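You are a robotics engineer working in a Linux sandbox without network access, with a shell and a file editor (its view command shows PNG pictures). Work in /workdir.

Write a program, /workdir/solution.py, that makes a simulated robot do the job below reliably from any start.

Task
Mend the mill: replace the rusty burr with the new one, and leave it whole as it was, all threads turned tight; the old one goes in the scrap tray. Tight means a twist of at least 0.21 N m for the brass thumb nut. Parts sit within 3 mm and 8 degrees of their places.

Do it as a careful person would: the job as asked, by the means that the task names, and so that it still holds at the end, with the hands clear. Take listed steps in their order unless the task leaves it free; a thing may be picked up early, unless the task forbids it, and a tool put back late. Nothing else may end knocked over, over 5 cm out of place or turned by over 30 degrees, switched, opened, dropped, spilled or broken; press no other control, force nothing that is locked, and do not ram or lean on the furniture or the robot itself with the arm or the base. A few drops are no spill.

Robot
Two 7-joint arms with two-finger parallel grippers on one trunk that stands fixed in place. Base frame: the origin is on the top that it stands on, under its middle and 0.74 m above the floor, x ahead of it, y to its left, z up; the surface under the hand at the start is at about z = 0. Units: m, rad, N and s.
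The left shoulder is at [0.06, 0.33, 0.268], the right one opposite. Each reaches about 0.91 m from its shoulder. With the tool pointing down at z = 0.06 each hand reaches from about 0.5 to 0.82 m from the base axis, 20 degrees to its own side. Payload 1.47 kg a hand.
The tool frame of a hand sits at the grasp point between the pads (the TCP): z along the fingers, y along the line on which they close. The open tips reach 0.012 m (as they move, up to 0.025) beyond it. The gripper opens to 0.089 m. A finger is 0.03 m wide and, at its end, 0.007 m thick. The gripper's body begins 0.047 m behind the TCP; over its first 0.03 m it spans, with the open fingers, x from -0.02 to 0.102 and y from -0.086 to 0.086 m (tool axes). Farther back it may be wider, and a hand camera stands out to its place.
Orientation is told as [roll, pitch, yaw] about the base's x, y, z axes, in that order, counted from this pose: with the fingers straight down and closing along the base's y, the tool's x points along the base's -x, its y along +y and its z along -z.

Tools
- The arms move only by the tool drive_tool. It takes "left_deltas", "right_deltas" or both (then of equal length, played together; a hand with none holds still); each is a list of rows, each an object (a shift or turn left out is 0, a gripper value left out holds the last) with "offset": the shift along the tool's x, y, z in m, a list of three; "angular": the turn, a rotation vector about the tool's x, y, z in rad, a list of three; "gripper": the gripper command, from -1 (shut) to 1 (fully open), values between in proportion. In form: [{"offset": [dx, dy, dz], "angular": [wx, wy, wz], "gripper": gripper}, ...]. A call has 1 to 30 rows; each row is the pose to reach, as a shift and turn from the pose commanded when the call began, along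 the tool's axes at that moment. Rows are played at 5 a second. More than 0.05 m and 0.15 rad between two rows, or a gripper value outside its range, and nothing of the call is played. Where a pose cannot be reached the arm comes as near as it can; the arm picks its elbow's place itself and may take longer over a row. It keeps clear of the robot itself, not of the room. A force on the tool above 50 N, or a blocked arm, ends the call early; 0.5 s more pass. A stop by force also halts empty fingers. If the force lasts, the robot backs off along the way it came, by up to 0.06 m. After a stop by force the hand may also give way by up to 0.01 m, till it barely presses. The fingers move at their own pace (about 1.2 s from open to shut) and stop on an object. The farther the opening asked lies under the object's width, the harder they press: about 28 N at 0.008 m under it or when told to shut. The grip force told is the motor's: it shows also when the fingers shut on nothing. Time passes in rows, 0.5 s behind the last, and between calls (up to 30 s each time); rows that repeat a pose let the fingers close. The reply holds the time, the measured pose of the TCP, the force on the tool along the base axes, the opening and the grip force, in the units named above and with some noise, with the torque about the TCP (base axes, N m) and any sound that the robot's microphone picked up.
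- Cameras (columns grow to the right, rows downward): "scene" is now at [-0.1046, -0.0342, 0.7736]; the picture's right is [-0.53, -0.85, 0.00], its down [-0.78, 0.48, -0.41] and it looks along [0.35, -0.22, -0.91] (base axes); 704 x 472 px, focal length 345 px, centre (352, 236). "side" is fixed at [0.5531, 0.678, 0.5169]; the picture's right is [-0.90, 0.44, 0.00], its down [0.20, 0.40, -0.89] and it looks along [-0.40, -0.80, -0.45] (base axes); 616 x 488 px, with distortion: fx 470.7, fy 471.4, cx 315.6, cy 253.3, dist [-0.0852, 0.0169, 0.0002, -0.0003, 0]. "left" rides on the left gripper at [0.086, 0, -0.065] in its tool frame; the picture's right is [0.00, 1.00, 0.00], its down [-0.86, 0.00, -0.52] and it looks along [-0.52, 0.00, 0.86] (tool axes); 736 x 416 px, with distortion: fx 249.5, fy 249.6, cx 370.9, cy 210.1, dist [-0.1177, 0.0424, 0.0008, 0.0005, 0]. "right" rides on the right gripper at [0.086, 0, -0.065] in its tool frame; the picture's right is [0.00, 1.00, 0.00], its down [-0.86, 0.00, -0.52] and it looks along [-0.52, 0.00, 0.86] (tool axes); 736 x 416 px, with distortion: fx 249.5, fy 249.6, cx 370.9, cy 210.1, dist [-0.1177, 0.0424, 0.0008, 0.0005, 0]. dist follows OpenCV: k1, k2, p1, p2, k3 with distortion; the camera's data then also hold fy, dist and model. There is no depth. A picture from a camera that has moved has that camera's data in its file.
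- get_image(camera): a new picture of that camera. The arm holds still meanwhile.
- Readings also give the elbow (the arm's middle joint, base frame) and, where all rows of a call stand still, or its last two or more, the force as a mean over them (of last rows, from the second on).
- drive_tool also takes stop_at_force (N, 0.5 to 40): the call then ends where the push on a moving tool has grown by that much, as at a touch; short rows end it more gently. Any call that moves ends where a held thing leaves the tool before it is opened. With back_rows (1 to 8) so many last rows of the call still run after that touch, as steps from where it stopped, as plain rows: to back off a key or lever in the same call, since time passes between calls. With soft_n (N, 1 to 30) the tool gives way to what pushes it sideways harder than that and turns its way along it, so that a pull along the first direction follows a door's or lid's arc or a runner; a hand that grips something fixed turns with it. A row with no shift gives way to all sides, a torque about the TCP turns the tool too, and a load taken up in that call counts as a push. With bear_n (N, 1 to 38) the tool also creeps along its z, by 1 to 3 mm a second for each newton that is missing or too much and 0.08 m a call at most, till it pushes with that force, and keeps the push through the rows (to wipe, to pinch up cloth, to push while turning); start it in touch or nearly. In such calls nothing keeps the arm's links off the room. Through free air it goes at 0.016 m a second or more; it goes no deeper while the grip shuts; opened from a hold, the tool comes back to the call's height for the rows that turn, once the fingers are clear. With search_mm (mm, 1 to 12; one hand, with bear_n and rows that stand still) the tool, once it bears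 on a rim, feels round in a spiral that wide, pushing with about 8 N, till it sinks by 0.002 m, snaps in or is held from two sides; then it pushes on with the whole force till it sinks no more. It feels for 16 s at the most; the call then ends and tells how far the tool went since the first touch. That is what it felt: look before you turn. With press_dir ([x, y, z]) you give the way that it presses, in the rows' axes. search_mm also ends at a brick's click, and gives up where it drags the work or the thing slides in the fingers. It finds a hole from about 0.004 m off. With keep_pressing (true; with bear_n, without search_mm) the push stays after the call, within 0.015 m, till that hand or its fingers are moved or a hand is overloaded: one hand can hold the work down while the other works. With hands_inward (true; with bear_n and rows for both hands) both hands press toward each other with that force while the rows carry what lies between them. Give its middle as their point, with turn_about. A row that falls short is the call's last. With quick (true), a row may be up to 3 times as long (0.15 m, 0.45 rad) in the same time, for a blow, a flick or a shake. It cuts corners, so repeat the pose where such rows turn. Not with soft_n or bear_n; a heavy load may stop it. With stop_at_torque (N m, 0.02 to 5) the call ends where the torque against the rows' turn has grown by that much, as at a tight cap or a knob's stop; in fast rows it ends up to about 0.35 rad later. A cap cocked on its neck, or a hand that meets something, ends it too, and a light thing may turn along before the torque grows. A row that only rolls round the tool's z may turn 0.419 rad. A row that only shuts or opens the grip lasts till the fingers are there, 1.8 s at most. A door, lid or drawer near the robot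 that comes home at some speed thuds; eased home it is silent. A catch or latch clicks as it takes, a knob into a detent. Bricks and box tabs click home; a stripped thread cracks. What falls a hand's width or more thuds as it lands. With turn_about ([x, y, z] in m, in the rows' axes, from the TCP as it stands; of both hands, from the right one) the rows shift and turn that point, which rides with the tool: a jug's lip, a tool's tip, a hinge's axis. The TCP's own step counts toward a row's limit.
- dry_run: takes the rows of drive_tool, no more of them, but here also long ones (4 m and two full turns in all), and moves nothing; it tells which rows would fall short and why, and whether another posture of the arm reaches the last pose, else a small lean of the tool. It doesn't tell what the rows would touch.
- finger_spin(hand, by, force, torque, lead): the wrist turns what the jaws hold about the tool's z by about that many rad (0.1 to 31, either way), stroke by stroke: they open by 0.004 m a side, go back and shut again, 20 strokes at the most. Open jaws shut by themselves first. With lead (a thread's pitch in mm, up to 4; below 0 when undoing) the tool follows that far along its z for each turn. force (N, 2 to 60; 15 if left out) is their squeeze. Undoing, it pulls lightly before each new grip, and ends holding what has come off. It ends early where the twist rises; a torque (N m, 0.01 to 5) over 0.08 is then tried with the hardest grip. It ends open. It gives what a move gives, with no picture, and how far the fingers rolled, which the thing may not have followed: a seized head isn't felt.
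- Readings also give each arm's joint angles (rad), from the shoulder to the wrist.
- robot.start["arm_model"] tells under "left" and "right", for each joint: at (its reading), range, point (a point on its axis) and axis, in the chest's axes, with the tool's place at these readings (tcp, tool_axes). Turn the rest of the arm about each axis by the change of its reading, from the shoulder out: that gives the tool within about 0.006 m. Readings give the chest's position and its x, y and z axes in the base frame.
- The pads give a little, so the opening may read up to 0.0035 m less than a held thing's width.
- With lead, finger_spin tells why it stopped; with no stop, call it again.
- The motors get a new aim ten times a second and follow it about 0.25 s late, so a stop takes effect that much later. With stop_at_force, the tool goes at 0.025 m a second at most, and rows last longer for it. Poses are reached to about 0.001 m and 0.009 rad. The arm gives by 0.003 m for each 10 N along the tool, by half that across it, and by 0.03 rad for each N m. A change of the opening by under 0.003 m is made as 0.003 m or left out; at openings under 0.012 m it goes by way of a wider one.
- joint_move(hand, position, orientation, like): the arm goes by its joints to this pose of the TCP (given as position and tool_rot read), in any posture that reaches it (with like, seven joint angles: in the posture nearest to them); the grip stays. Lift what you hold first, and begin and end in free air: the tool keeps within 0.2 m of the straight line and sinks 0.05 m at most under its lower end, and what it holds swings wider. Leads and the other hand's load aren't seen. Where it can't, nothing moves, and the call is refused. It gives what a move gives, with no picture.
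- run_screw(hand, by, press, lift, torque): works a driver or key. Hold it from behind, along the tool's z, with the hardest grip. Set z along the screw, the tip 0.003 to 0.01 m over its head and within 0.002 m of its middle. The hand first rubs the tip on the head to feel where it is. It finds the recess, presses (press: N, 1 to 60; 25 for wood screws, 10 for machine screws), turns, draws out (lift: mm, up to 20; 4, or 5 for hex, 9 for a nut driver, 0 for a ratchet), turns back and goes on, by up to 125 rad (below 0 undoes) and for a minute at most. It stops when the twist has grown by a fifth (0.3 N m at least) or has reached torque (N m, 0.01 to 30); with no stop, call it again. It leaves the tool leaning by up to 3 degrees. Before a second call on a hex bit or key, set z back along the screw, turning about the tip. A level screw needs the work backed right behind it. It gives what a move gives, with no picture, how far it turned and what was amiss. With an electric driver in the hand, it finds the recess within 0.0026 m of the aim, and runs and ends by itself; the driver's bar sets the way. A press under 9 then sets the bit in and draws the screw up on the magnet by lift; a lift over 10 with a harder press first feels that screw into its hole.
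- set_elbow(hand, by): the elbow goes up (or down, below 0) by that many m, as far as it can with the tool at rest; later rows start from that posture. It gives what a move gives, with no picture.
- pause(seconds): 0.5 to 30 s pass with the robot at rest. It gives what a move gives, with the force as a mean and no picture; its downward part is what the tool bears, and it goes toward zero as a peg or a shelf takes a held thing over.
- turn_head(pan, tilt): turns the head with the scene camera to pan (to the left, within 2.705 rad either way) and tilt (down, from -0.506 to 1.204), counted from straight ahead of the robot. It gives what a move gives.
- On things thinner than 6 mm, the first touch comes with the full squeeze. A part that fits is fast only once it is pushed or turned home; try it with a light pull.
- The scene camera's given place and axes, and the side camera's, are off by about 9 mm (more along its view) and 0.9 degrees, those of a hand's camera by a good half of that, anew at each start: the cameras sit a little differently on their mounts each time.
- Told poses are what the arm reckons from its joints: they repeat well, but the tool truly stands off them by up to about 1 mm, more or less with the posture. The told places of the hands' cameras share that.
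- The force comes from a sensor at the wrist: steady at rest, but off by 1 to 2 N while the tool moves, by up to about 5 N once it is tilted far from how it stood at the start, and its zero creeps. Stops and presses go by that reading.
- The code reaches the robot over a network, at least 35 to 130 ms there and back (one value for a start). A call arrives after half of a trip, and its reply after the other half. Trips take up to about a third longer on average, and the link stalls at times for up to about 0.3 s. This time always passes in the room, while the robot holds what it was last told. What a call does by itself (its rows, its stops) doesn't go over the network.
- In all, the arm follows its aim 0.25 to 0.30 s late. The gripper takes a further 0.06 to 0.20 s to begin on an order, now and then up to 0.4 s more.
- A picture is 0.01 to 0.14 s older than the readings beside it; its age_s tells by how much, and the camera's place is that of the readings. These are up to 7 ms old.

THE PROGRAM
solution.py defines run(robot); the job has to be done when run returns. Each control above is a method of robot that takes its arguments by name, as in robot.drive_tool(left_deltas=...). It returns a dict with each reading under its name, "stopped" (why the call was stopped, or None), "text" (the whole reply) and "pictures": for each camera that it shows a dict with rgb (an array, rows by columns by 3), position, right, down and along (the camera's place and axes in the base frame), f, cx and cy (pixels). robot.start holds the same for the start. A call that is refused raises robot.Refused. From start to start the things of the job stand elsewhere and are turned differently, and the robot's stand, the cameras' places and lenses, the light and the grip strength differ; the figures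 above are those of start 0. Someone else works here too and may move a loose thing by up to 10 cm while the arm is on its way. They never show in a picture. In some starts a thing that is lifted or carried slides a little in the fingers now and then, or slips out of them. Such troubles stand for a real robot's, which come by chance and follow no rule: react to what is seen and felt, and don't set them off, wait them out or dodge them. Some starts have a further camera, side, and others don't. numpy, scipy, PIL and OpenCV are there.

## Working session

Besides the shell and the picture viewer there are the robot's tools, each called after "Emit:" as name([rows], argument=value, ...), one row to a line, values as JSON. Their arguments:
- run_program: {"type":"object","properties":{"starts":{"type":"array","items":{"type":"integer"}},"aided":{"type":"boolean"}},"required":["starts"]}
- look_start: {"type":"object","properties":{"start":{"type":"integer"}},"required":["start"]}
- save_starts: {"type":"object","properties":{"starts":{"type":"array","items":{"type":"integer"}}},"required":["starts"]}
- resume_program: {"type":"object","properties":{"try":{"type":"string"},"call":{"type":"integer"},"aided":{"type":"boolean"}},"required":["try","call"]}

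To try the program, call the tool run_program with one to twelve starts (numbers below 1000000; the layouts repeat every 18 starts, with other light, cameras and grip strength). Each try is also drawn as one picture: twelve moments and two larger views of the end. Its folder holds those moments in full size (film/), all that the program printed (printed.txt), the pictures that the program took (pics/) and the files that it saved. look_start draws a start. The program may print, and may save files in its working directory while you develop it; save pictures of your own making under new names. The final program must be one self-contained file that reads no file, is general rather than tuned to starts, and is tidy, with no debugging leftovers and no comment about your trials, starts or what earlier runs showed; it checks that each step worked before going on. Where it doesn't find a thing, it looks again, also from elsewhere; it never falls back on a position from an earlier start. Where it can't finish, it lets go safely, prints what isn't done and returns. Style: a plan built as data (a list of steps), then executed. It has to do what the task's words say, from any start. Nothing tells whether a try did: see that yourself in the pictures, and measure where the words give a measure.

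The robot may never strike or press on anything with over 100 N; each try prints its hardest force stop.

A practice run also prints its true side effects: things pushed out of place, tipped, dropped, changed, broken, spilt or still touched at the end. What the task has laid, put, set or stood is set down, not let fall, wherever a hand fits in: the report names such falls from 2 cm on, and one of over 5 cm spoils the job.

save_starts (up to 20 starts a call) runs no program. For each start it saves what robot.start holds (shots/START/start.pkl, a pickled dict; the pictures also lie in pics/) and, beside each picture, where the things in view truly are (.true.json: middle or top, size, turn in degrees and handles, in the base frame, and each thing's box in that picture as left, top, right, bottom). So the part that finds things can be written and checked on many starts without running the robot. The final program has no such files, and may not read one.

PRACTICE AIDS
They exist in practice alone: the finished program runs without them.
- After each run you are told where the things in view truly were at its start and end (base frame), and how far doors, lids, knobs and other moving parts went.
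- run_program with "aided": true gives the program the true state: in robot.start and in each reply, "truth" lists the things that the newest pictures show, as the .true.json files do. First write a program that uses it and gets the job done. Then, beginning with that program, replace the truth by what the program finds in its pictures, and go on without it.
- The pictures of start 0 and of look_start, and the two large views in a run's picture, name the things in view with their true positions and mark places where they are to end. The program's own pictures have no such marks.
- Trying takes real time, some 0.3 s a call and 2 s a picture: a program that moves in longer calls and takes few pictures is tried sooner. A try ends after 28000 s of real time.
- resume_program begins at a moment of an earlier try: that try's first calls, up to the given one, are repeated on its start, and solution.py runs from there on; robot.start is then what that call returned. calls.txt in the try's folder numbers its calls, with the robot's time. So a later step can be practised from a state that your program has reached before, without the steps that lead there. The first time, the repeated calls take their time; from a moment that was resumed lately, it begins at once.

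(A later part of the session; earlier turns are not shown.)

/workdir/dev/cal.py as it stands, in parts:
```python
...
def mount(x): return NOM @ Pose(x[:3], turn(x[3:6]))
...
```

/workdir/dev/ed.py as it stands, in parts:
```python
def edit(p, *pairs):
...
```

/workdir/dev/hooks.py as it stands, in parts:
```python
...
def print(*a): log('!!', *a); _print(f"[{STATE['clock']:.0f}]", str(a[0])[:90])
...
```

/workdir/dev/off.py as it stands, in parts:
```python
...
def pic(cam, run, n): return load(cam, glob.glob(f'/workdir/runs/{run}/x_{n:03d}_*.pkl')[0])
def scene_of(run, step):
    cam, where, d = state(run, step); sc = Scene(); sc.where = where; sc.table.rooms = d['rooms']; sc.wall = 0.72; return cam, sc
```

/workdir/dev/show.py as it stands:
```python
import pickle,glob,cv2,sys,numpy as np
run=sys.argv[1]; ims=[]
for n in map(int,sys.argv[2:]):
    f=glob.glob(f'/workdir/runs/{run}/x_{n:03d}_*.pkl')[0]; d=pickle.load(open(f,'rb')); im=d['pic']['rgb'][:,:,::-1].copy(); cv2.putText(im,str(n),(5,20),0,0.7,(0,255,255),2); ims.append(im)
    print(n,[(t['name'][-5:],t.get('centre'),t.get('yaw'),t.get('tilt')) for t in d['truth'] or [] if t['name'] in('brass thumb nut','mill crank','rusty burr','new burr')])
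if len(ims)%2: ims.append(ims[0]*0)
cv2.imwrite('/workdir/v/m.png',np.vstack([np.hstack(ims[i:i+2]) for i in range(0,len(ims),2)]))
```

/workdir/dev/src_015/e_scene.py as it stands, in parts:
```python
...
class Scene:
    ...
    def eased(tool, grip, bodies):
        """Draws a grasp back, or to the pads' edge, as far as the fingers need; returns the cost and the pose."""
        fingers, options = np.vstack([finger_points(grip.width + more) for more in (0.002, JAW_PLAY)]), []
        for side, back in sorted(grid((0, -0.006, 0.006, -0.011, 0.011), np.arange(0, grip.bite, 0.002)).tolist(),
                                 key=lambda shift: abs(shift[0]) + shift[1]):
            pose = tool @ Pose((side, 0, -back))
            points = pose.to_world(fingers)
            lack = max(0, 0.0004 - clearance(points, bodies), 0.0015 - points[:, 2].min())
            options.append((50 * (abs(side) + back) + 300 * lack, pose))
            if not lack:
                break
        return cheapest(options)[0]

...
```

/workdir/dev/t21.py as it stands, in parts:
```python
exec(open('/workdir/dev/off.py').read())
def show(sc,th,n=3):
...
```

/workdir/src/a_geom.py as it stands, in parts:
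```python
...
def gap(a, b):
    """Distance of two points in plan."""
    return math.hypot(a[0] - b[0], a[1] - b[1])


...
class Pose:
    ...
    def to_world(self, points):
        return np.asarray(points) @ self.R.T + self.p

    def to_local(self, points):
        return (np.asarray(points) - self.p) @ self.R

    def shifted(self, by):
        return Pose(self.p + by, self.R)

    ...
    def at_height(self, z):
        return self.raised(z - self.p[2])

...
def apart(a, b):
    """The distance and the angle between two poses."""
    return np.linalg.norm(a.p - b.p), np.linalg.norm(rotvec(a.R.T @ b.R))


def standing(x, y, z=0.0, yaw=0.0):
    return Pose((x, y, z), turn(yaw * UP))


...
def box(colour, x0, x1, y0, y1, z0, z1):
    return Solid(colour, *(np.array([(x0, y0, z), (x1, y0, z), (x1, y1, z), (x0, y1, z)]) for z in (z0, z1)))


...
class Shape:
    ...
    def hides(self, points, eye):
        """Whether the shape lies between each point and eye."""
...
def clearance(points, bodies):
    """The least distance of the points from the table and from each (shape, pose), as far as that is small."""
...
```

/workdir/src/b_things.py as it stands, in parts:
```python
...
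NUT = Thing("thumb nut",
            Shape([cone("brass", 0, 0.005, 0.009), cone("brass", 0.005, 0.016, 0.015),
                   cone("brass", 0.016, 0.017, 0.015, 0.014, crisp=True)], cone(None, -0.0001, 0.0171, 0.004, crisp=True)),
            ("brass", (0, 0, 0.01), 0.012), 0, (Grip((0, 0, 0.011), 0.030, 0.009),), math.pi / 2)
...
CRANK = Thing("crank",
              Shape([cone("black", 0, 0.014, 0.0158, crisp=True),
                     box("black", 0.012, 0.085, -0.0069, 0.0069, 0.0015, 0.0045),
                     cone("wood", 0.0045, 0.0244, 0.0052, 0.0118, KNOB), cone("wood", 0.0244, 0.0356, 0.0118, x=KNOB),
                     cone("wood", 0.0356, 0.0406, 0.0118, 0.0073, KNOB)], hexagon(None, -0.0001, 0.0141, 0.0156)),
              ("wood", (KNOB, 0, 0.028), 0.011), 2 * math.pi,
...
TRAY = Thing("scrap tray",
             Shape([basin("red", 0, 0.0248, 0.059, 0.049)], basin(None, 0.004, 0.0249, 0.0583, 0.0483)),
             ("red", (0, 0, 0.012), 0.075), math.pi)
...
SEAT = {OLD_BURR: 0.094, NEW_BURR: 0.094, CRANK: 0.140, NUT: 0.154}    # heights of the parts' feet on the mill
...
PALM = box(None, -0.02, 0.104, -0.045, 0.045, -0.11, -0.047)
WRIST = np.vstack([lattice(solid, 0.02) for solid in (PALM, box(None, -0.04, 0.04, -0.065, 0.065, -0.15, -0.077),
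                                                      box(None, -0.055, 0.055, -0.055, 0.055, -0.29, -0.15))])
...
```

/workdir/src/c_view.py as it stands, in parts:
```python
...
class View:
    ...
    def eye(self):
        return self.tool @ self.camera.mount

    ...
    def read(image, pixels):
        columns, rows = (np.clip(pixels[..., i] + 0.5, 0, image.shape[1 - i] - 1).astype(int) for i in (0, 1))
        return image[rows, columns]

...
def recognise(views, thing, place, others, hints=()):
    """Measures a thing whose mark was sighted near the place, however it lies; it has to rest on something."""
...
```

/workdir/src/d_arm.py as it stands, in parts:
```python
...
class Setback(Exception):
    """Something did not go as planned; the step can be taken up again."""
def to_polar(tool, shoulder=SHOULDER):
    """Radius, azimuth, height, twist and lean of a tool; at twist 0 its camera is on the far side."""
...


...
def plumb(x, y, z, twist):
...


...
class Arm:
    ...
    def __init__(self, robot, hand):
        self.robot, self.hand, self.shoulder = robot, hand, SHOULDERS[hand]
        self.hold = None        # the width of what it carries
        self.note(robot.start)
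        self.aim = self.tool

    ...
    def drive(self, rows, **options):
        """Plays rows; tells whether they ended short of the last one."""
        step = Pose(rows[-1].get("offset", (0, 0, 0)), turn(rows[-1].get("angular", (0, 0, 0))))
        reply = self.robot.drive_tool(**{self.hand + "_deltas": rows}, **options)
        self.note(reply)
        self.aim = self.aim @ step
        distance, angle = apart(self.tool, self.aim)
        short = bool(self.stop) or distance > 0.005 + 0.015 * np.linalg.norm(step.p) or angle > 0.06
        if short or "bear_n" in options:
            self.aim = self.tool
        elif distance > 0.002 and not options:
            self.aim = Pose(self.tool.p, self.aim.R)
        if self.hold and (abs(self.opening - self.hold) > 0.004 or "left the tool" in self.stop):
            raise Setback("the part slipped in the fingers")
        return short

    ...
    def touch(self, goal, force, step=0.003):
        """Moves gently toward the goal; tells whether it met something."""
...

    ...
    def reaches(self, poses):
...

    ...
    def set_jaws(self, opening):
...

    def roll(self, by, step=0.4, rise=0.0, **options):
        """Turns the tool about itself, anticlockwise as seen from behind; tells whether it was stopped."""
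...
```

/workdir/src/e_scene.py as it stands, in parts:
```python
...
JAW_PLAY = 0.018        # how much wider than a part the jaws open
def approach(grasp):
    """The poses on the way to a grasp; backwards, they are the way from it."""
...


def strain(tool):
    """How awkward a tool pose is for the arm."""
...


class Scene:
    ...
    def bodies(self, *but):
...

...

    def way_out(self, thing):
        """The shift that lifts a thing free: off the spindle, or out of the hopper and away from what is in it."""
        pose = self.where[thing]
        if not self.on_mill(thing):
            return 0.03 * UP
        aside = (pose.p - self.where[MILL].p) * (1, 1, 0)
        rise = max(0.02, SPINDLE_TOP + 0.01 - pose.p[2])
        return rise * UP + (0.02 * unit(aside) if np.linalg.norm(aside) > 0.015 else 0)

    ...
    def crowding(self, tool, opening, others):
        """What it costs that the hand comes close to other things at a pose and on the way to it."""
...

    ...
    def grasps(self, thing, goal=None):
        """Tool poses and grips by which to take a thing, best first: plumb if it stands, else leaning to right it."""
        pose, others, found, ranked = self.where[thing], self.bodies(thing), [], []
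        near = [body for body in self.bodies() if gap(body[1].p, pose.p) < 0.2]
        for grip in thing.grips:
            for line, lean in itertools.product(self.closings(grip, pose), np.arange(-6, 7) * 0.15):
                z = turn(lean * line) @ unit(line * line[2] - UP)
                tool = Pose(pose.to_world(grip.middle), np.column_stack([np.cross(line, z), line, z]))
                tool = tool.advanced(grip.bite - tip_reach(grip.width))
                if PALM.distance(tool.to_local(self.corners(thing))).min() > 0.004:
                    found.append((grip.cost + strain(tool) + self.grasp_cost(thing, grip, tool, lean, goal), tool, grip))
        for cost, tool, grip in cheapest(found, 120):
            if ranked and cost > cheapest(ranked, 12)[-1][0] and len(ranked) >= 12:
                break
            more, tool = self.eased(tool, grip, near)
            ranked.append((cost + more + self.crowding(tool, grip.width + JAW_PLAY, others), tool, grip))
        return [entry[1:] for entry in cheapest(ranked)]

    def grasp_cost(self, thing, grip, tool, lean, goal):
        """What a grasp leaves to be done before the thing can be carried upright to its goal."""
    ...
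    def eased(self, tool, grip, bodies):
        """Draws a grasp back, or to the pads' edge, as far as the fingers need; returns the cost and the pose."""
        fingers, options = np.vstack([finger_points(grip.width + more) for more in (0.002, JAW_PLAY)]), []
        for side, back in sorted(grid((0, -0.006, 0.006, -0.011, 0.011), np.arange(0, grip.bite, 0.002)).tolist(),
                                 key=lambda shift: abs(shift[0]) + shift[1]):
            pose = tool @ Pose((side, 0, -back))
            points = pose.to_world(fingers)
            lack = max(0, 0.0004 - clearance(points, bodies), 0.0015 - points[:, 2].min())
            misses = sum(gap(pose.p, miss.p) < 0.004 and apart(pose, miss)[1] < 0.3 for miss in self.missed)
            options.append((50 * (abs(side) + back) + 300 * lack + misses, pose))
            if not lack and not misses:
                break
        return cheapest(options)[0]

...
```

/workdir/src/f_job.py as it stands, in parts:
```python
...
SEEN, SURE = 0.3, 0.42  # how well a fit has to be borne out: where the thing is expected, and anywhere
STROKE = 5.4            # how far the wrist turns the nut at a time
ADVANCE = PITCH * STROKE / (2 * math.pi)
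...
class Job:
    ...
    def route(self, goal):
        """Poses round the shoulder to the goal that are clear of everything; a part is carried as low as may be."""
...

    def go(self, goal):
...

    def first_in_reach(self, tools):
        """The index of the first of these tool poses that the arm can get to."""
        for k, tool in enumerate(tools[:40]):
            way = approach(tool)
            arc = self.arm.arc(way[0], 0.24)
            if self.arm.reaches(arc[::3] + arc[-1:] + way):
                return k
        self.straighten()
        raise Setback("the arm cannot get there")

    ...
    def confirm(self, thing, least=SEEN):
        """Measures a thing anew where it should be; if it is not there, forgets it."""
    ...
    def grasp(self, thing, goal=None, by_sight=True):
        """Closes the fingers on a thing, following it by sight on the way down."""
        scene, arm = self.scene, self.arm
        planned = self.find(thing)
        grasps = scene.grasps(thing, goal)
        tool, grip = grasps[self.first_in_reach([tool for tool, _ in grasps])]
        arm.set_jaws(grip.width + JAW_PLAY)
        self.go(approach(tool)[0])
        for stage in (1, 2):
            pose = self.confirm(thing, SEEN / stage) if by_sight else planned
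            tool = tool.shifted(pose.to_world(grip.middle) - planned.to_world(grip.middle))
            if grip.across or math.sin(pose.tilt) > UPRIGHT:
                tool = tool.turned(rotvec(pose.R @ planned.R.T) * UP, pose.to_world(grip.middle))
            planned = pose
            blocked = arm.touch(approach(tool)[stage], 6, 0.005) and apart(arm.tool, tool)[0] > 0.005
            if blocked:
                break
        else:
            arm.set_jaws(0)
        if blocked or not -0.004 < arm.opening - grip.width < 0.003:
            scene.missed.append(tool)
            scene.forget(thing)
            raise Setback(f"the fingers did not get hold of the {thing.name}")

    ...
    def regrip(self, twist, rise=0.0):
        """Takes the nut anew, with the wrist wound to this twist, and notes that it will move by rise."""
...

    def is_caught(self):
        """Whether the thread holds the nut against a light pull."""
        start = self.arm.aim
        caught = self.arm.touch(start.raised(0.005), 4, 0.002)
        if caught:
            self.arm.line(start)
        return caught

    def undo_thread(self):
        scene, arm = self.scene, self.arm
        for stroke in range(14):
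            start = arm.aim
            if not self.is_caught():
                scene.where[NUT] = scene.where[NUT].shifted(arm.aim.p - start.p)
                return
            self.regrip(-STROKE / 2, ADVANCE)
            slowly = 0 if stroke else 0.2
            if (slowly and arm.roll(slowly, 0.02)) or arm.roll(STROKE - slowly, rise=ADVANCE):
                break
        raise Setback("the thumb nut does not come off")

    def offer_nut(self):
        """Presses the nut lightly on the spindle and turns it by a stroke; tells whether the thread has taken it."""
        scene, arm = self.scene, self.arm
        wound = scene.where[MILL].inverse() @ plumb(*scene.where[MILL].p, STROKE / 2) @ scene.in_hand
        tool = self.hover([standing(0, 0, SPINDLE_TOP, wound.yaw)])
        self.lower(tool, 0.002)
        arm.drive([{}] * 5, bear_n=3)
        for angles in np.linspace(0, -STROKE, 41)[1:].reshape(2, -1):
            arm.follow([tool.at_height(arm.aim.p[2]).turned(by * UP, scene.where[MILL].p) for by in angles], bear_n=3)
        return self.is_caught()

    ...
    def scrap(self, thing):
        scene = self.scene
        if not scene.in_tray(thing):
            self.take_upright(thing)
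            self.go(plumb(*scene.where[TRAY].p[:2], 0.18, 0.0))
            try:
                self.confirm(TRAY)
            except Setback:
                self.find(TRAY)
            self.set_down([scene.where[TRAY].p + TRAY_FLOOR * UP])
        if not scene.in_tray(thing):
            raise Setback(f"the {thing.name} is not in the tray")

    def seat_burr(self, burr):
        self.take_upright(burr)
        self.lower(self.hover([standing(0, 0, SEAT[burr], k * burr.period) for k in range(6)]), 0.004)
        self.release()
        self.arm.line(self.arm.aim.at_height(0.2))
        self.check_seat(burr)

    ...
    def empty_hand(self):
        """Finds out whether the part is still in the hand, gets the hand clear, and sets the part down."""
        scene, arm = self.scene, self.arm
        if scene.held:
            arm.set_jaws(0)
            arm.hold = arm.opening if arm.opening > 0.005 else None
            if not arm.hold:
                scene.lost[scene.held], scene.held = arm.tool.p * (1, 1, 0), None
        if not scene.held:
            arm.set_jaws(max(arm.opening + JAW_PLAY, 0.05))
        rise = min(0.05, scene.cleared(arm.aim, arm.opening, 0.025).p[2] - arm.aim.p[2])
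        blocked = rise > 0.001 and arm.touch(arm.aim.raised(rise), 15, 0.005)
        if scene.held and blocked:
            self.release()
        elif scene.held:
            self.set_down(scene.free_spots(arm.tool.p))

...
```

```bash
cd /workdir; python3 dev/show.py 019_start208 16 17 18 19 40 41 | cut -c1-200; cp v/m.png v/m1.png; python3 dev/show.py 019_start215 34 35 37 38 | cut -c1-200; cat src/a_geom.py
```

```text
16 [(' burr', [0.297, -0.397, 0.029], -163.0, 0), ('crank', [0.268, -0.154, 0.088], -176.0, 108), ('b nut', [0.27, 0.119, 0.009], 86.0, 0), (' burr', [0.22, -0.151, 0.123], -85.0, 0)]
17 [(' burr', [0.297, -0.397, 0.029], -163.0, 0), ('crank', [0.268, -0.154, 0.088], -176.0, 108), ('b nut', [0.27, 0.119, 0.009], 86.0, 0), (' burr', [0.22, -0.151, 0.123], -85.0, 0)]
18 [(' burr', [0.297, -0.397, 0.029], -163.0, 0), ('crank', [0.268, -0.154, 0.088], -176.0, 108), ('b nut', [0.27, 0.119, 0.009], 86.0, 0), (' burr', [0.22, -0.151, 0.123], -85.0, 0)]
19 [(' burr', [0.297, -0.397, 0.029], -163.0, 0), ('crank', [0.268, -0.154, 0.088], -176.0, 108), ('b nut', [0.27, 0.119, 0.009], 86.0, 0), (' burr', [0.22, -0.151, 0.123], -85.0, 0)]
40 [(' burr', [0.297, -0.397, 0.029], -163.0, 0), ('crank', [0.268, -0.154, 0.088], -176.0, 108), ('b nut', [0.27, 0.119, 0.009], 86.0, 0), (' burr', [0.22, -0.151, 0.123], -85.0, 0)]
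41 [(' burr', [0.297, -0.397, 0.029], -163.0, 0), ('crank', [0.268, -0.154, 0.088], -176.0, 108), ('b nut', [0.27, 0.119, 0.009], 86.0, 0), (' burr', [0.22, -0.151, 0.123], -85.0, 0)]
34 [(' burr', [0.22, 0.079, 0.123], 16.0, 0), ('crank', [0.174, 0.165, 0.015], -121.0, 105), ('b nut', [0.491, -0.28, 0.009], 52.0, 0), (' burr', [0.341, -0.142, 0.033], -79.0, 0)]
35 [(' burr', [0.22, 0.079, 0.123], 16.0, 0), ('crank', [0.174, 0.165, 0.015], -121.0, 105), ('b nut', [0.491, -0.28, 0.009], 52.0, 0), (' burr', [0.341, -0.142, 0.033], -79.0, 0)]
37 [(' burr', [0.22, 0.079, 0.123], 16.0, 0), ('crank', [0.174, 0.165, 0.015], -121.0, 105), ('b nut', [0.491, -0.28, 0.009], 52.0, 0), (' burr', [0.341, -0.142, 0.033], -79.0, 0)]
38 [(' burr', [0.22, 0.079, 0.123], 16.0, 0), ('crank', [0.174, 0.165, 0.015], -121.0, 105), ('b nut', [0.491, -0.28, 0.009], 52.0, 0), (' burr', [0.341, -0.142, 0.033], -79.0, 0)]
import itertools
import math
from dataclasses import dataclass
from functools import cached_property, lru_cache

import cv2
import numpy as np
from scipy import ndimage, optimize
from scipy.spatial.transform import Rotation

# ------------------------------------------------------------------ poses

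UP = np.array([0.0, 0.0, 1.0])
FINGERS_DOWN = np.diag([-1.0, 1.0, -1.0])


def wrap(angle, period=2 * math.pi):
    return (angle + period / 2) % period - period / 2


def unit(v):
    return v / (np.linalg.norm(v, axis=-1, keepdims=True) + 1e-12)


def turn(vector):
    return Rotation.from_rotvec(vector).as_matrix()


def rotvec(matrix):
    return Rotation.from_matrix(matrix).as_rotvec()


def between(a, b):
    """The least turn that takes direction a to direction b."""
    return unit(np.cross(a, b)) * math.acos(np.clip(a @ b, -1, 1))


def bearing(v):
    return math.atan2(v[1], v[0])


def level(angle):
    return np.array([math.cos(angle), math.sin(angle), 0.0])


def gap(a, b):
    """Distance of two points in plan."""
    return math.hypot(a[0] - b[0], a[1] - b[1])


def grid(*axes):
    return np.stack(np.meshgrid(*axes, indexing="ij"), -1).reshape(-1, len(axes))


def ramp(x, zero, one):
    return np.clip((x - zero) / (one - zero), 0, 1)


def cheapest(entries, count=None):
    return sorted(entries, key=lambda entry: entry[0])[:count]


class Pose:
    """Place p and axes R of one frame in another."""

    def __init__(self, p=(0, 0, 0), R=None):
        self.p = np.array(p, float)
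        self.R = np.eye(3) if R is None else R

    def __matmul__(self, other):
        return Pose(self.to_world(other.p), self.R @ other.R)

    def inverse(self):
        return Pose(-self.R.T @ self.p, self.R.T)

    def to_world(self, points):
        return np.asarray(points) @ self.R.T + self.p

    def to_local(self, points):
        return (np.asarray(points) - self.p) @ self.R

    def shifted(self, by):
        return Pose(self.p + by, self.R)

    def raised(self, by):
        return Pose(self.p + by * UP, self.R)

    def at_height(self, z):
        return self.raised(z - self.p[2])

    def advanced(self, by):
        return Pose(self.p + by * self.R[:, 2], self.R)

    def turned(self, vector, about=None):
        about, R = self.p if about is None else about, turn(vector)
        return Pose(about + R @ (self.p - about), R @ self.R)

    @property
    def yaw(self):
        return bearing(self.R[:, 0])

    @property
    def tilt(self):
        return math.acos(np.clip(self.R[2, 2], -1, 1))


def apart(a, b):
    """The distance and the angle between two poses."""
    return np.linalg.norm(a.p - b.p), np.linalg.norm(rotvec(a.R.T @ b.R))


def standing(x, y, z=0.0, yaw=0.0):
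    return Pose((x, y, z), turn(yaw * UP))


# ------------------------------------------------------------------ shapes

class Solid:
    """A convex body between two level polygons that are alike but for their size."""

    def __init__(self, colour, low, high, smooth=False, crisp=False):
        self.colour, self.smooth, self.crisp = colour, smooth, crisp
        self.corners = np.vstack([low, high])
        sides = unit(np.cross(np.roll(low, -1, 0) - low, high - low))
        self.normals = np.vstack([sides, -UP, UP])
        self.offsets = (self.normals * np.vstack([low, low[0], high[0]])).sum(1)

    def distance(self, points):
        return (points @ self.normals.T - self.offsets).max(-1)

    def crossing(self, points, ways, grown):
        """From where to where each ray runs inside the body."""
        speed = ways @ self.normals.T
        at = (self.offsets + grown - points @ self.normals.T) / np.where(abs(speed) < 1e-9, 1e-9, speed)
        return np.where(speed < 0, at, -1).max(1), np.where(speed >= 0, at, 1).min(1)

    def edges(self, eye):
        """Both ends of each outline or crisp edge, as seen from eye."""
        n = len(self.corners) // 2
        k, following = np.arange(n), np.roll(np.arange(n), -1)
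        faces = self.normals @ eye > self.offsets
        first, second = np.concatenate([k, k + n, k]), np.concatenate([following, following + n, k + n])
        sides = faces[:n]
        shows = np.concatenate([sides != faces[n], (sides != faces[n + 1]) | self.crisp,
                                (sides != np.roll(sides, 1)) | (self.crisp and not self.smooth)])
        return self.corners[np.array([first[shows], second[shows]])]

    def filling(self, step):
        """Points spread through the body."""
        low, high = self.corners.min(0), self.corners.max(0)
        counts = np.maximum(1, np.round((high - low) / step))
        points = grid(*(a + (np.arange(n) + 0.5) / n * (b - a) for a, b, n in zip(low, high, counts)))
        return points[self.distance(points) < -0.001]


def ring(radius, z, count, x=0.0, phase=0.0):
    return np.array([radius * level(2 * math.pi * (k + phase) / count) + (x, 0, z) for k in range(count)])


def cone(colour, z0, z1, r0, r1=None, x=0.0, crisp=False):
    r1 = r1 or r0
    count = 48 if r1 > 0.03 else 24 if max(r0, r1) > 0.008 else 12
    mean = 1 + (math.pi / count) ** 2 / 2
    return Solid(colour, ring(r0 * mean, z0, count, x), ring(r1 * mean, z1, count, x), True, crisp)


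def hexagon(colour, z0, z1, flats):
    return Solid(colour, *(ring(flats / math.sqrt(3), z, 6, phase=0.5) for z in (z0, z1)), crisp=True)


def box(colour, x0, x1, y0, y1, z0, z1):
    return Solid(colour, *(np.array([(x0, y0, z), (x1, y0, z), (x1, y1, z), (x0, y1, z)]) for z in (z0, z1)))


def slab(colour, z0, z1, half_x, half_y):
    return box(colour, -half_x, half_x, -half_y, half_y, z0, z1)


def basin(colour, z0, z1, half_x, half_y, flare=0.0015, radius=0.01):
    """A slab with round corners that narrows toward its foot."""
    corner = ring(radius, 0, 12, phase=0.5)
    return Solid(colour, *(corner + np.sign(corner) * (half_x - inset, half_y - inset, 0) + z * UP
                           for z, inset in ((z0, radius + flare), (z1, radius))), smooth=True)


def lattice(solid, step):
    """Points all through a box, its corners included."""
    return grid(*(np.linspace(a, b, 2 + int((b - a) / step)) for a, b in zip(solid.corners[0], solid.corners[6])))


class Shape:
    """Convex solids, less one hollow."""

    def __init__(self, solids, hollow=None):
        self.solids, self.hollow = solids, hollow
        self.corners = np.vstack([s.corners for s in solids + [hollow] if s])
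        self.middle = (self.corners.min(0) + self.corners.max(0)) / 2
        self.radius = np.linalg.norm(self.corners - self.middle, axis=1).max()
        grain = min(self.radius / 4, 0.0045 if self.radius < 0.07 else 0.02)
        self.filling = {}
        for solid in solids:
            self.filling.setdefault(solid.colour, []).extend(solid.filling(grain))

    def distance(self, points):
        d = np.min([s.distance(points) for s in self.solids], axis=0)
        return np.maximum(d, -self.hollow.distance(points)) if self.hollow else d

    def hides(self, points, eye):
        """Whether the shape lies between each point and eye."""
        ways, skin = unit(eye - points), 0.00015
        free = self.hollow.crossing(points, ways, skin) if self.hollow else (1, -1)
        hidden = np.zeros(len(points), bool)
        for solid in self.solids:
            enter, leave = solid.crossing(points, ways, -skin)
            enter = np.maximum(enter, 0)
            hidden |= (leave > enter) & ((enter < free[0]) | (leave > free[1]))
        return hidden

    def contour(self, eye, step):
        """Points and directions of the edges that show from eye."""
        first, second = np.concatenate([s.edges(eye) for s in self.solids + [self.hollow] if s], axis=1)
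        lengths = np.linalg.norm(second - first, axis=1)
        totals = np.cumsum(lengths)
        run = np.arange(step / 2, totals[-1], step)
        k = np.searchsorted(totals, run)
        tangents = unit(second - first)[k]
        points = second[k] - (totals[k] - run)[:, None] * tangents
        keep = (abs(self.distance(points)) < 0.0002) & ~self.hides(points, eye)
        return points[keep], tangents[keep]


def clearance(points, bodies):
    """The least distance of the points from the table and from each (shape, pose), as far as that is small."""
    least = points[:, 2].min()
    for shape, pose in bodies:
        local = pose.to_local(points)
        near = local[np.linalg.norm(local - shape.middle, axis=1) < shape.radius + 0.04]
        least = min(least, shape.distance(near).min()) if len(near) else least
    return least
```

View /workdir/v/m1.png

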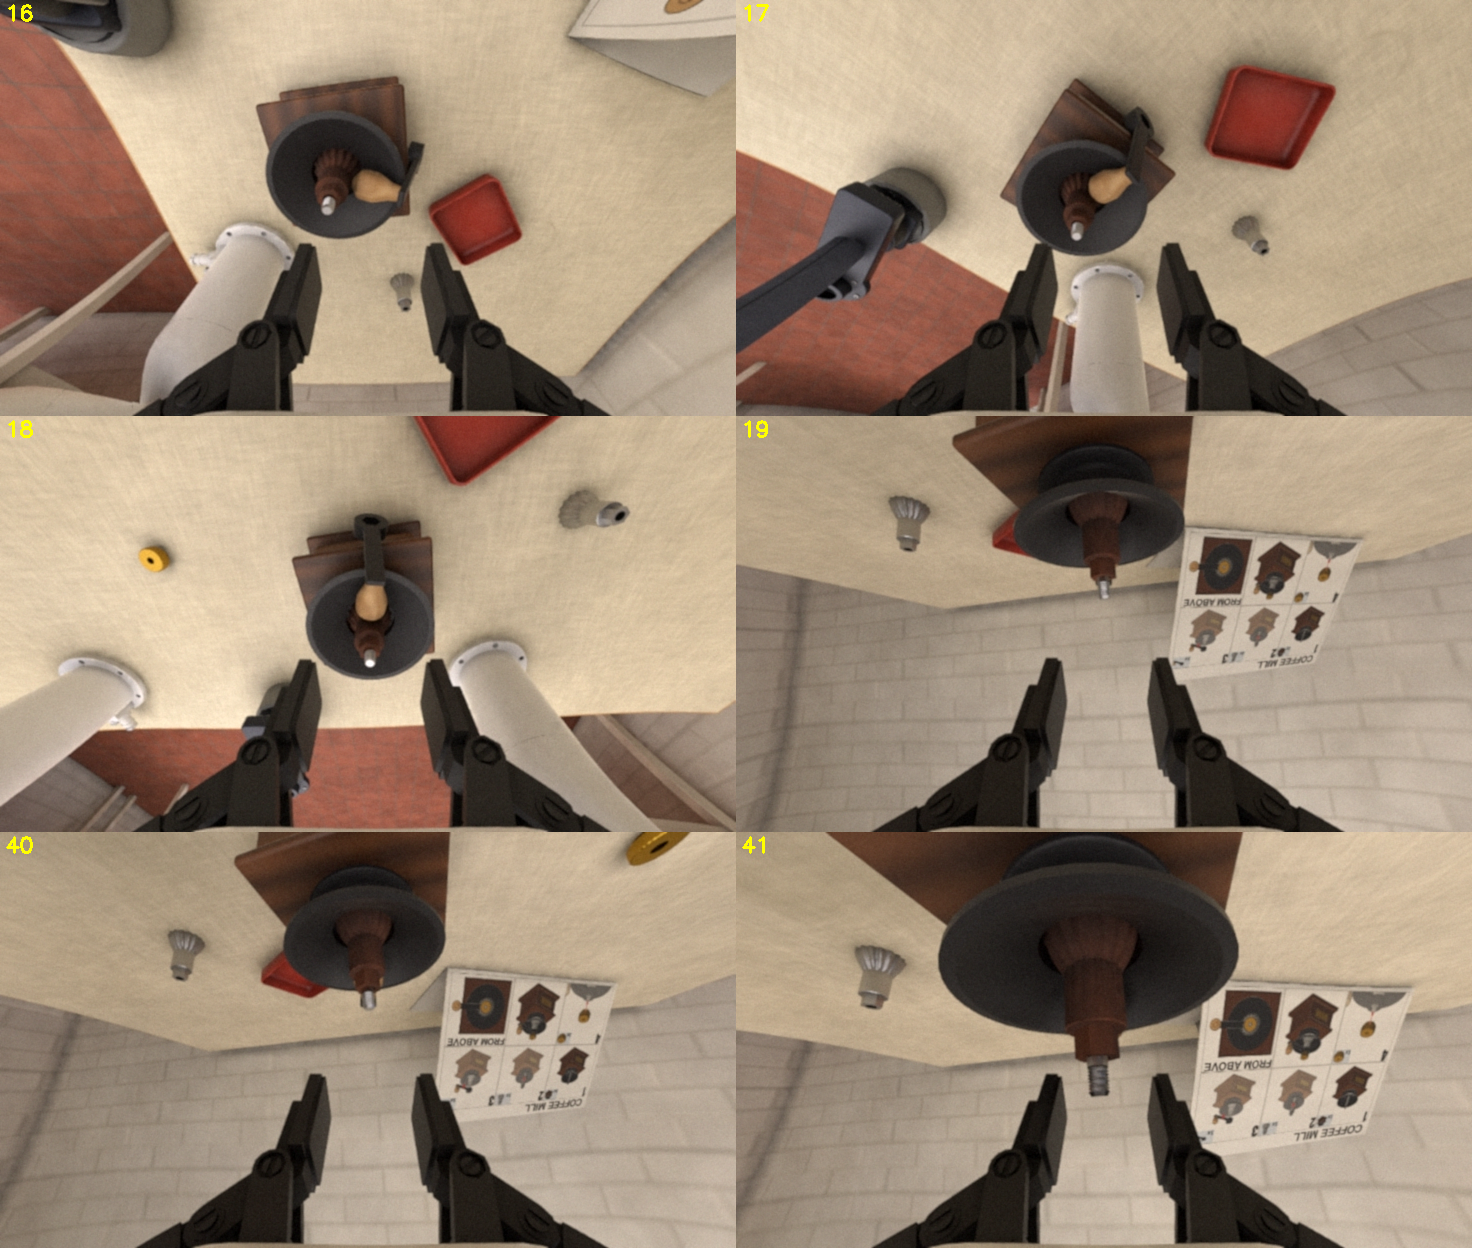

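View /workdir/v/m.png

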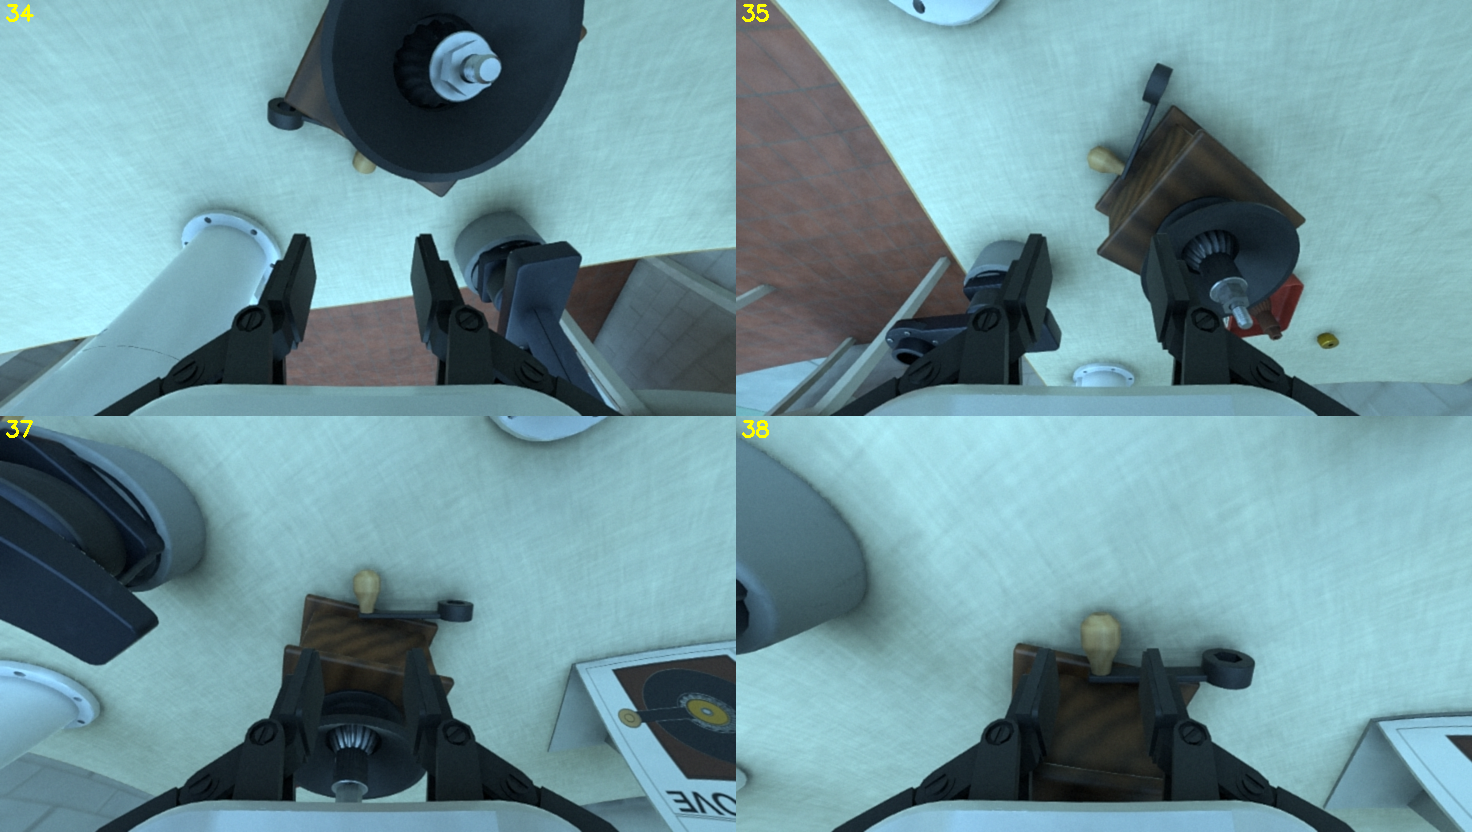

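```bash
cd /workdir; export OMP_NUM_THREADS=1; cat dev/t21.py | head -30; awk '/accident/{f=1} f' runs/019_start215/log.txt | grep -E 'touch/9|!!' | cut -c1-150; cat > dev/t26.py <<'EOF'
exec(open('/workdir/dev/off.py').read())
def show(run, step, pose, extra={}):
    cam, sc = scene_of(run, step); sc.where.update(extra); sc.where[CRANK] = pose
    t0=time.time(); gs = sc.grasps(CRANK); print(run, len(gs), time.time()-t0)
    for tool, grip in gs[:24]:
        pts = np.vstack([p.to_world(WRIST) for p in approach(tool)])
        c = to_polar(tool)
        print(CRANK.grips.index(grip), tool.p*1000, 'tw%.2f ln %.2f %.2f'%tuple(c[3:]), 'wrist space %.1f'%(1000*clearance(pts, sc.bodies(CRANK))), 'crowd %.2f'%sc.crowding(tool, grip.width+JAW_PLAY, sc.bodies(CRANK)), 'cost %.2f'%sc.grasp_cost(CRANK, grip, tool, 0, None), 'strain %.2f'%strain(tool), 'eased %.2f'%sc.eased(tool, grip, sc.bodies())[0])
cam, sc = scene_of('019_start215', 'seat_burr')
vs=[pic(cam,'019_start215',n) for n in (34,35,36)]
pose, cr = recognise(vs, CRANK, np.array([0.15,0.135,0.012]), sc.bodies(CRANK)); print(pose.p, pose.yaw, pose.tilt, cr)
pickle.dump((pose.p,pose.R), open('/workdir/dev/p215.pkl','wb'))
show('019_start215', 'seat_burr', pose)
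cam, sc = scene_of('019_start208', 'survey'); sc.where.pop(NUT)
vs=[pic(cam,'019_start208',n) for n in (16,17,18)]
pose, cr = recognise(vs, CRANK, np.array([0.248,-0.154,0.125]), sc.bodies(CRANK)); print(pose.p, pose.yaw, pose.tilt, cr)
pickle.dump((pose.p,pose.R), open('/workdir/dev/p208.pkl','wb'))
show('019_start208', 'survey', pose, {NUT: standing(0.27,0.119)})
EOF
python3 dev/t26.py
```

```text
exec(open('/workdir/dev/off.py').read())
def show(sc,th,n=3):
    t0=time.time(); g=sc.grasps(th)
    for tool,grip in g[:n]: print(th.name,th.grips.index(grip),tool.p*1000,to_polar(tool)[3:].round(2).tolist())
    print(f'{time.time()-t0:.1f}s'); return g
cam,sc=scene_of('018_start208','survey'); sc.where.pop(NUT)
vs=[pic(cam,'018_start208',n) for n in (16,17,18)]; sc.where.pop(CRANK)
job=Job.__new__(Job); job.scene=sc; pl=job.candidates(CRANK,vs,None); print(np.array(pl)*1000); pose,cr=recognise(vs,CRANK,pl[0],sc.bodies()); sc.record(CRANK,pose); print(pose.p,cr)
tool,grip=show(sc,CRANK)[0]
sc.held,sc.in_hand=CRANK,tool.inverse()@sc.where.pop(CRANK)
for t in sc.placings(sc.free_spots(tool.p),0.022)[:3]: print(t.p*1000,to_polar(t)[3:].round(2).tolist(),(t@sc.in_hand).tilt)
[335] !! setback: (injected) the part slipped in the fingers
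[384]   #210 touch/9 p(148.6,133.9,43.0) tw1.22 ln(-0.00,0.01) F(0.2,0.4,0.3) Tz0.02 w41.2 q3=0.3 S 8: the force on the tool changed by as much as was
[384] !! setback: the fingers did not get hold of the crank
[432]   #241 touch/9 p(142.4,136.1,43.0) tw1.20 ln(0.00,0.01) F(-0.3,0.3,0.6) Tz0.01 w41.2 q3=0.2 S 8: the force on the tool changed by as much as was
[432] !! setback: the fingers did not get hold of the crank
[480]   #272 touch/9 p(137.5,137.2,43.1) tw1.20 ln(0.00,0.01) F(-0.1,-0.5,0.7) Tz-0.03 w41.2 q3=0.2 S 8: the force on the tool changed by as much as w
[480] !! setback: the fingers did not get hold of the crank
[528] !! setback: the fingers did not get hold of the crank
[575]   #333 touch/9 p(150.0,132.1,42.8) tw1.22 ln(-0.00,0.01) F(-0.3,0.3,0.7) Tz0.01 w41.2 q3=0.2 S 9: the force on the tool changed by as much as wa
[575] !! setback: the fingers did not get hold of the crank
[624]   #365 touch/9 p(143.7,134.9,43.0) tw1.21 ln(0.00,0.01) F(0.1,0.3,-0.5) Tz0.01 w41.2 q3=0.2 S 8: the force on the tool changed by as much as was
[624] !! setback: the fingers did not get hold of the crank
[672]   #397 touch/9 p(136.5,137.3,43.3) tw1.19 ln(0.01,0.02) F(-0.1,-0.3,0.5) Tz-0.02 w41.2 q3=0.2 S 8: the force on the tool changed by as much as w
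[672] !! setback: the fingers did not get hold of the crank
[723]   #429 touch/9 p(155.0,128.4,49.5) tw1.23 ln(-0.14,0.06) F(1.1,0.4,0.0) Tz-0.02 w41.2 q3=0.2 S 8: the force on the tool changed by as much as wa
[723] !! setback: the fingers did not get hold of the crank
[769]   #460 touch/9 p(151.4,128.8,48.3) tw1.18 ln(-0.13,0.07) F(0.3,0.2,-0.6) Tz-0.01 w41.2 q3=0.2 S 8: the force on the tool changed by as much as w
[769] !! setback: the fingers did not get hold of the crank
[776] !! Not done: put the crank back on; start the thumb nut on its thread; screw the thumb nut tight; check that the mill is whole; take the hand aw
[0.2 0.2 0. ] -2.1128593237535527 1.8454616313637844 0.6379113560713895
019_start215 22 0.6237514019012451
1 [136.6 139.7  32.3] tw1.20 ln -0.55 0.24 wrist space 11.6 crowd 0.97 cost 0.97 strain 0.06 eased 0.00
1 [139.8 137.7  32.2] tw1.20 ln -0.41 0.18 wrist space 28.2 crowd 0.51 cost 1.62 strain 0.06 eased 0.00
1 [142.8 136.   31.4] tw1.21 ln -0.27 0.12 wrist space 16.8 crowd 0.27 cost 2.26 strain 0.06 eased 0.00
1 [145.3 134.4  30. ] tw1.21 ln -0.13 0.07 wrist space 7.2 crowd 0.22 cost 2.91 strain 0.06 eased 0.00
1 [136.6 139.7  32.3] tw-1.95 ln -0.55 0.24 wrist space 4.0 crowd 1.09 cost 3.17 strain 0.10 eased 0.00
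1 [147.3 133.1  28.2] tw1.22 ln 0.01 0.02 wrist space -0.6 crowd 1.39 cost 3.55 strain 0.06 eased 0.00
1 [149.4 131.9  30. ] tw1.22 ln 0.15 -0.04 wrist space -2.1 crowd 1.85 cost 4.20 strain 0.06 eased 0.00
1 [133.2 141.7  31.7] tw-1.95 ln -0.69 0.30 wrist space 12.6 crowd 2.96 cost 2.53 strain 0.10 eased 0.00
1 [133.2 141.7  31.7] tw1.19 ln -0.69 0.30 wrist space -5.5 crowd 5.79 cost 0.35 strain 0.06 eased 0.00
1 [139.8 137.7  32.2] tw-1.94 ln -0.41 0.18 wrist space -3.5 crowd 2.74 cost 3.82 strain 0.10 eased 0.00
1 [142.5 136.2  32.7] tw1.20 ln 0.29 -0.09 wrist space -2.8 crowd 2.07 cost 4.84 strain 0.06 eased 0.00
1 [142.8 136.   31.4] tw-1.93 ln -0.27 0.12 wrist space -5.3 crowd 3.02 cost 4.46 strain 0.10 eased 0.00
1 [138.3 138.6  30. ] tw-1.94 ln -0.83 0.34 wrist space 18.1 crowd 5.44 cost 1.88 strain 0.10 eased 0.00
1 [145.3 134.4  30. ] tw-1.93 ln -0.13 0.07 wrist space -7.5 crowd 3.57 cost 5.11 strain 0.10 eased 0.00
1 [147.3 133.1  28.2] tw-1.93 ln 0.01 0.02 wrist space -6.7 crowd 3.33 cost 5.75 strain 0.10 eased 0.00
1 [144.2 135.1  31.6] tw1.20 ln 0.43 -0.15 wrist space -4.2 crowd 2.53 cost 5.49 strain 0.06 eased 0.65
1 [146.5 133.7  31.9] tw1.21 ln 0.57 -0.20 wrist space -9.1 crowd 4.06 cost 6.13 strain 0.06 eased 1.44
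1 [149.4 131.9  30. ] tw-1.92 ln 0.15 -0.04 wrist space -20.7 crowd 7.72 cost 6.40 strain 0.10 eased 0.00
1 [138.3 138.6  30. ] tw1.20 ln -0.83 0.34 wrist space -23.0 crowd 13.79 cost 0.30 strain 0.06 eased 0.00
1 [142.5 136.2  32.7] tw-1.94 ln 0.29 -0.09 wrist space -34.4 crowd 12.05 cost 7.04 strain 0.10 eased 0.00
1 [148.8 132.3  31.9] tw1.21 ln 0.71 -0.25 wrist space -20.7 crowd 7.72 cost 6.78 strain 0.06 eased 3.36
1 [153.8 129.4  33.9] tw1.22 ln 0.85 -0.29 wrist space -31.2 crowd 11.03 cost 7.42 strain 0.06 eased 5.93
[ 0.3 -0.2  0.1] -3.0789682168790806 1.8867801822423511 0.6163279108551191
019_start208 15 1.4499461650848389
2 [ 236.5 -153.1  138.8] tw2.18 ln -0.57 -0.49 wrist space 6.4 crowd 0.20 cost 0.56 strain 0.63 eased 0.28
2 [ 233.1 -152.5  138.1] tw2.16 ln -0.70 -0.57 wrist space 2.7 crowd 0.37 cost 0.37 strain 0.44 eased 0.31
2 [ 237.4 -153.4  142.2] tw2.19 ln -0.44 -0.41 wrist space 14.0 crowd 0.13 cost 1.21 strain 0.70 eased 0.09
2 [ 240.9 -153.9  141.9] tw2.21 ln -0.32 -0.32 wrist space 13.1 crowd 0.13 cost 1.85 strain 0.61 eased 0.10
2 [ 242.8 -154.4  144.8] tw2.22 ln -0.20 -0.24 wrist space 19.4 crowd 0.13 cost 2.50 strain 0.34 eased 0.10
2 [ 233.1 -152.5  138.1] tw-0.98 ln -0.70 -0.57 wrist space 14.3 crowd 0.15 cost 2.12 strain 0.38 eased 0.31
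2 [ 245.4 -155.   147.5] tw2.23 ln -0.08 -0.15 wrist space 23.3 crowd 0.14 cost 3.14 strain 0.11 eased 0.12
2 [ 236.5 -153.1  138.8] tw-0.96 ln -0.57 -0.49 wrist space 15.1 crowd 0.14 cost 2.76 strain 0.57 eased 0.28
2 [ 237.4 -153.4  142.2] tw-0.95 ln -0.44 -0.41 wrist space 14.0 crowd 0.13 cost 3.41 strain 0.64 eased 0.09
2 [ 248.6 -155.5  147.7] tw2.25 ln 0.04 -0.05 wrist space 27.7 crowd 0.12 cost 3.79 strain 0.11 eased 0.20
2 [ 240.9 -153.9  141.9] tw-0.93 ln -0.32 -0.32 wrist space 15.2 crowd 0.13 cost 4.05 strain 0.54 eased 0.10
2 [ 242.8 -154.4  144.8] tw-0.92 ln -0.20 -0.24 wrist space 18.1 crowd 0.13 cost 4.70 strain 0.27 eased 0.10
2 [ 252.2 -156.1  149.4] tw2.27 ln 0.16 0.04 wrist space 32.5 crowd 0.09 cost 4.43 strain 0.11 eased 0.20
2 [ 245.4 -155.   147.5] tw-0.91 ln -0.08 -0.15 wrist space 25.2 crowd 0.14 cost 5.34 strain 0.05 eased 0.12
2 [ 250.  -155.9  150.4] tw2.26 ln 0.28 0.14 wrist space 62.0 crowd 0.11 cost 5.08 strain 0.11 eased 0.10
```

```bash
cd /workdir; cp -r src dev/src_019; cat dev/ed.py; python3 - <<'EOF'
import sys; sys.path.insert(0,'dev'); from ed import edit
edit('d_arm.py',
 ('''"left the tool" in self.stop):
            raise Setback''', '''"left the tool" in self.stop):
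            self.hold = None
            raise Setback'''),
 ("self.hold = None        # the width of what it carries", "self.hold = None        # the width of what it carries, as long as that has not slipped"))
edit('b_things.py',
 ("box(None, -0.04, 0.04, -0.065, 0.065, -0.15, -0.077)", "box(None, -0.047, 0.047, -0.065, 0.065, -0.15, -0.077)"))
edit('e_scene.py',
 ('''            misses = sum(gap(pose.p, miss.p) < 0.004 and apart(pose, miss)[1] < 0.3 for miss in self.missed)
            options.append((50 * (abs(side) + back) + 300 * lack + misses, pose))
            if not lack and not misses:
''', '''            options.append((50 * (abs(side) + back) + 300 * lack, pose))
            if not lack:
'''),
 ('''            ranked.append((cost + more + self.crowding(tool, grip.width + JAW_PLAY, others), tool, grip))
''', '''            more += 0.6 * sum(gap(tool.p, miss.p) < 0.02 and apart(tool, miss)[1] < 0.1 for miss in self.missed)
            ranked.append((cost + more + self.crowding(tool, grip.width + JAW_PLAY, others), tool, grip))
'''),
 ('''    def way_out(self, thing):''', '''    def is_hidden(self, thing, eye):
        """Whether other things cover most of a thing as seen from eye."""
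        corners = self.corners(thing)
        covers = [shape.hides(pose.to_local(corners), pose.to_local(eye)) for shape, pose in self.bodies(thing)]
        return np.any(covers, axis=0).mean() > 0.7

    def way_out(self, thing):'''))
edit('f_job.py',
 ('''            way = approach(tool)
            arc = self.arm.arc(way[0], 0.24)
            if self.arm.reaches(arc[::3] + arc[-1:] + way):
''', '''            way = approach(tool)
            if self.arm.reaches(self.route(way[0])[::3] + way):
'''),
 ('''            pose = self.confirm(thing, SEEN / stage) if by_sight else planned
''', '''            blind = not by_sight or scene.is_hidden(thing, arm.tool.to_world(self.camera.mount.p))
            pose = planned if blind else self.confirm(thing, SEEN / stage)
'''),
 (('''    def is_caught(self):''', '''    def offer_nut(self):'''), '''    def is_caught(self):
        """Whether the thread holds the nut against a light, steady pull."""
        height = self.arm.tool.p[2]
        self.arm.drive([{}] * 5, bear_n=5, press_dir=[0, 0, -1])
        return self.arm.tool.p[2] < height + 0.002

    def undo_thread(self):
        """Eases the nut and runs it off; a stroke ends where the nut jams, so that the mill is not turned along."""
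        scene, arm = self.scene, self.arm
        for stroke in range(14):
            start = arm.tool
            if not self.is_caught():
                scene.where[NUT] = scene.where[NUT].shifted(arm.tool.p - start.p)
                return
            self.regrip(-STROKE / 2, ADVANCE)
            eased = 0 if stroke else 0.2
            if eased:
                arm.roll(eased, 0.02)
            near = scene.where[NUT].p[2] > SEAT[NUT] + 7.5 * ADVANCE
            arm.roll(STROKE - eased, 0.2 if near else 0.4, ADVANCE, stop_at_torque=0.12)
        raise Setback("the thumb nut does not come off")

'''),
 ("self.go(plumb(*scene.where[TRAY].p[:2], 0.18, 0.0))", "self.go(plumb(*scene.where[TRAY].p[:2], 0.12, 0.0))"),
 (('''        """Finds out whether the part is still in the hand''', '''        if not scene.held:
            arm.set_jaws(max'''), '''        """Gets the hand clear and empty; a part that has slid in the fingers is lowered right where it is."""
        scene, arm = self.scene, self.arm
        if scene.held and not arm.hold:
            arm.set_jaws(0)
            if arm.opening > 0.005:
                arm.touch(arm.aim.at_height(0.02), 3)
            scene.lost[scene.held], scene.held = arm.tool.p * (1, 1, 0), None
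'''))
EOF
grep -n "def is_caught" -A24 src/f_job.py; grep -n "def empty_hand" -A20 src/f_job.py
```

```text
def edit(p, *pairs):
    p='/workdir/src/'+p if '/' not in p else p
    s=open(p).read()
    for a,b in pairs:
        if isinstance(a,tuple):
            i=s.index(a[0]); j=s.index(a[1],i) if a[1] else len(s); s=s[:i]+b+s[j:]
        else:
            assert s.count(a)==1,(p,a,s.count(a)); s=s.replace(a,b)
    open(p,'w').write(s)
327:    def is_caught(self):
328-        """Whether the thread holds the nut against a light, steady pull."""
329-        height = self.arm.tool.p[2]
330-        self.arm.drive([{}] * 5, bear_n=5, press_dir=[0, 0, -1])
331-        return self.arm.tool.p[2] < height + 0.002
332-
333-    def undo_thread(self):
334-        """Eases the nut and runs it off; a stroke ends where the nut jams, so that the mill is not turned along."""
335-        scene, arm = self.scene, self.arm
336-        for stroke in range(14):
337-            start = arm.tool
338-            if not self.is_caught():
339-                scene.where[NUT] = scene.where[NUT].shifted(arm.tool.p - start.p)
340-                return
341-            self.regrip(-STROKE / 2, ADVANCE)
342-            eased = 0 if stroke else 0.2
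343-            if eased:
344-                arm.roll(eased, 0.02)
345-            near = scene.where[NUT].p[2] > SEAT[NUT] + 7.5 * ADVANCE
346-            arm.roll(STROKE - eased, 0.2 if near else 0.4, ADVANCE, stop_at_torque=0.12)
347-        raise Setback("the thumb nut does not come off")
348-
349-    def offer_nut(self):
350-        """Presses the nut lightly on the spindle and turns it by a stroke; tells whether the thread has taken it."""
351-        scene, arm = self.scene, self.arm
476:    def empty_hand(self):
477-        """Gets the hand clear and empty; a part that has slid in the fingers is lowered right where it is."""
478-        scene, arm = self.scene, self.arm
479-        if scene.held and not arm.hold:
480-            arm.set_jaws(0)
481-            if arm.opening > 0.005:
482-                arm.touch(arm.aim.at_height(0.02), 3)
483-            scene.lost[scene.held], scene.held = arm.tool.p * (1, 1, 0), None
484-        if not scene.held:
485-            arm.set_jaws(max(arm.opening + JAW_PLAY, 0.05))
486-        rise = min(0.05, scene.cleared(arm.aim, arm.opening, 0.025).p[2] - arm.aim.p[2])
487-        blocked = rise > 0.001 and arm.touch(arm.aim.raised(rise), 15, 0.005)
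488-        if scene.held and blocked:
489-            self.release()
490-        elif scene.held:
491-            self.set_down(scene.free_spots(arm.tool.p))
492-
493-    def attempt(self, action, *things):
494-        """Carries out a step; after each setback it empties the hand, finds what is lost and takes the step up again."""
495-        for number in range(10):
496-            try:
```

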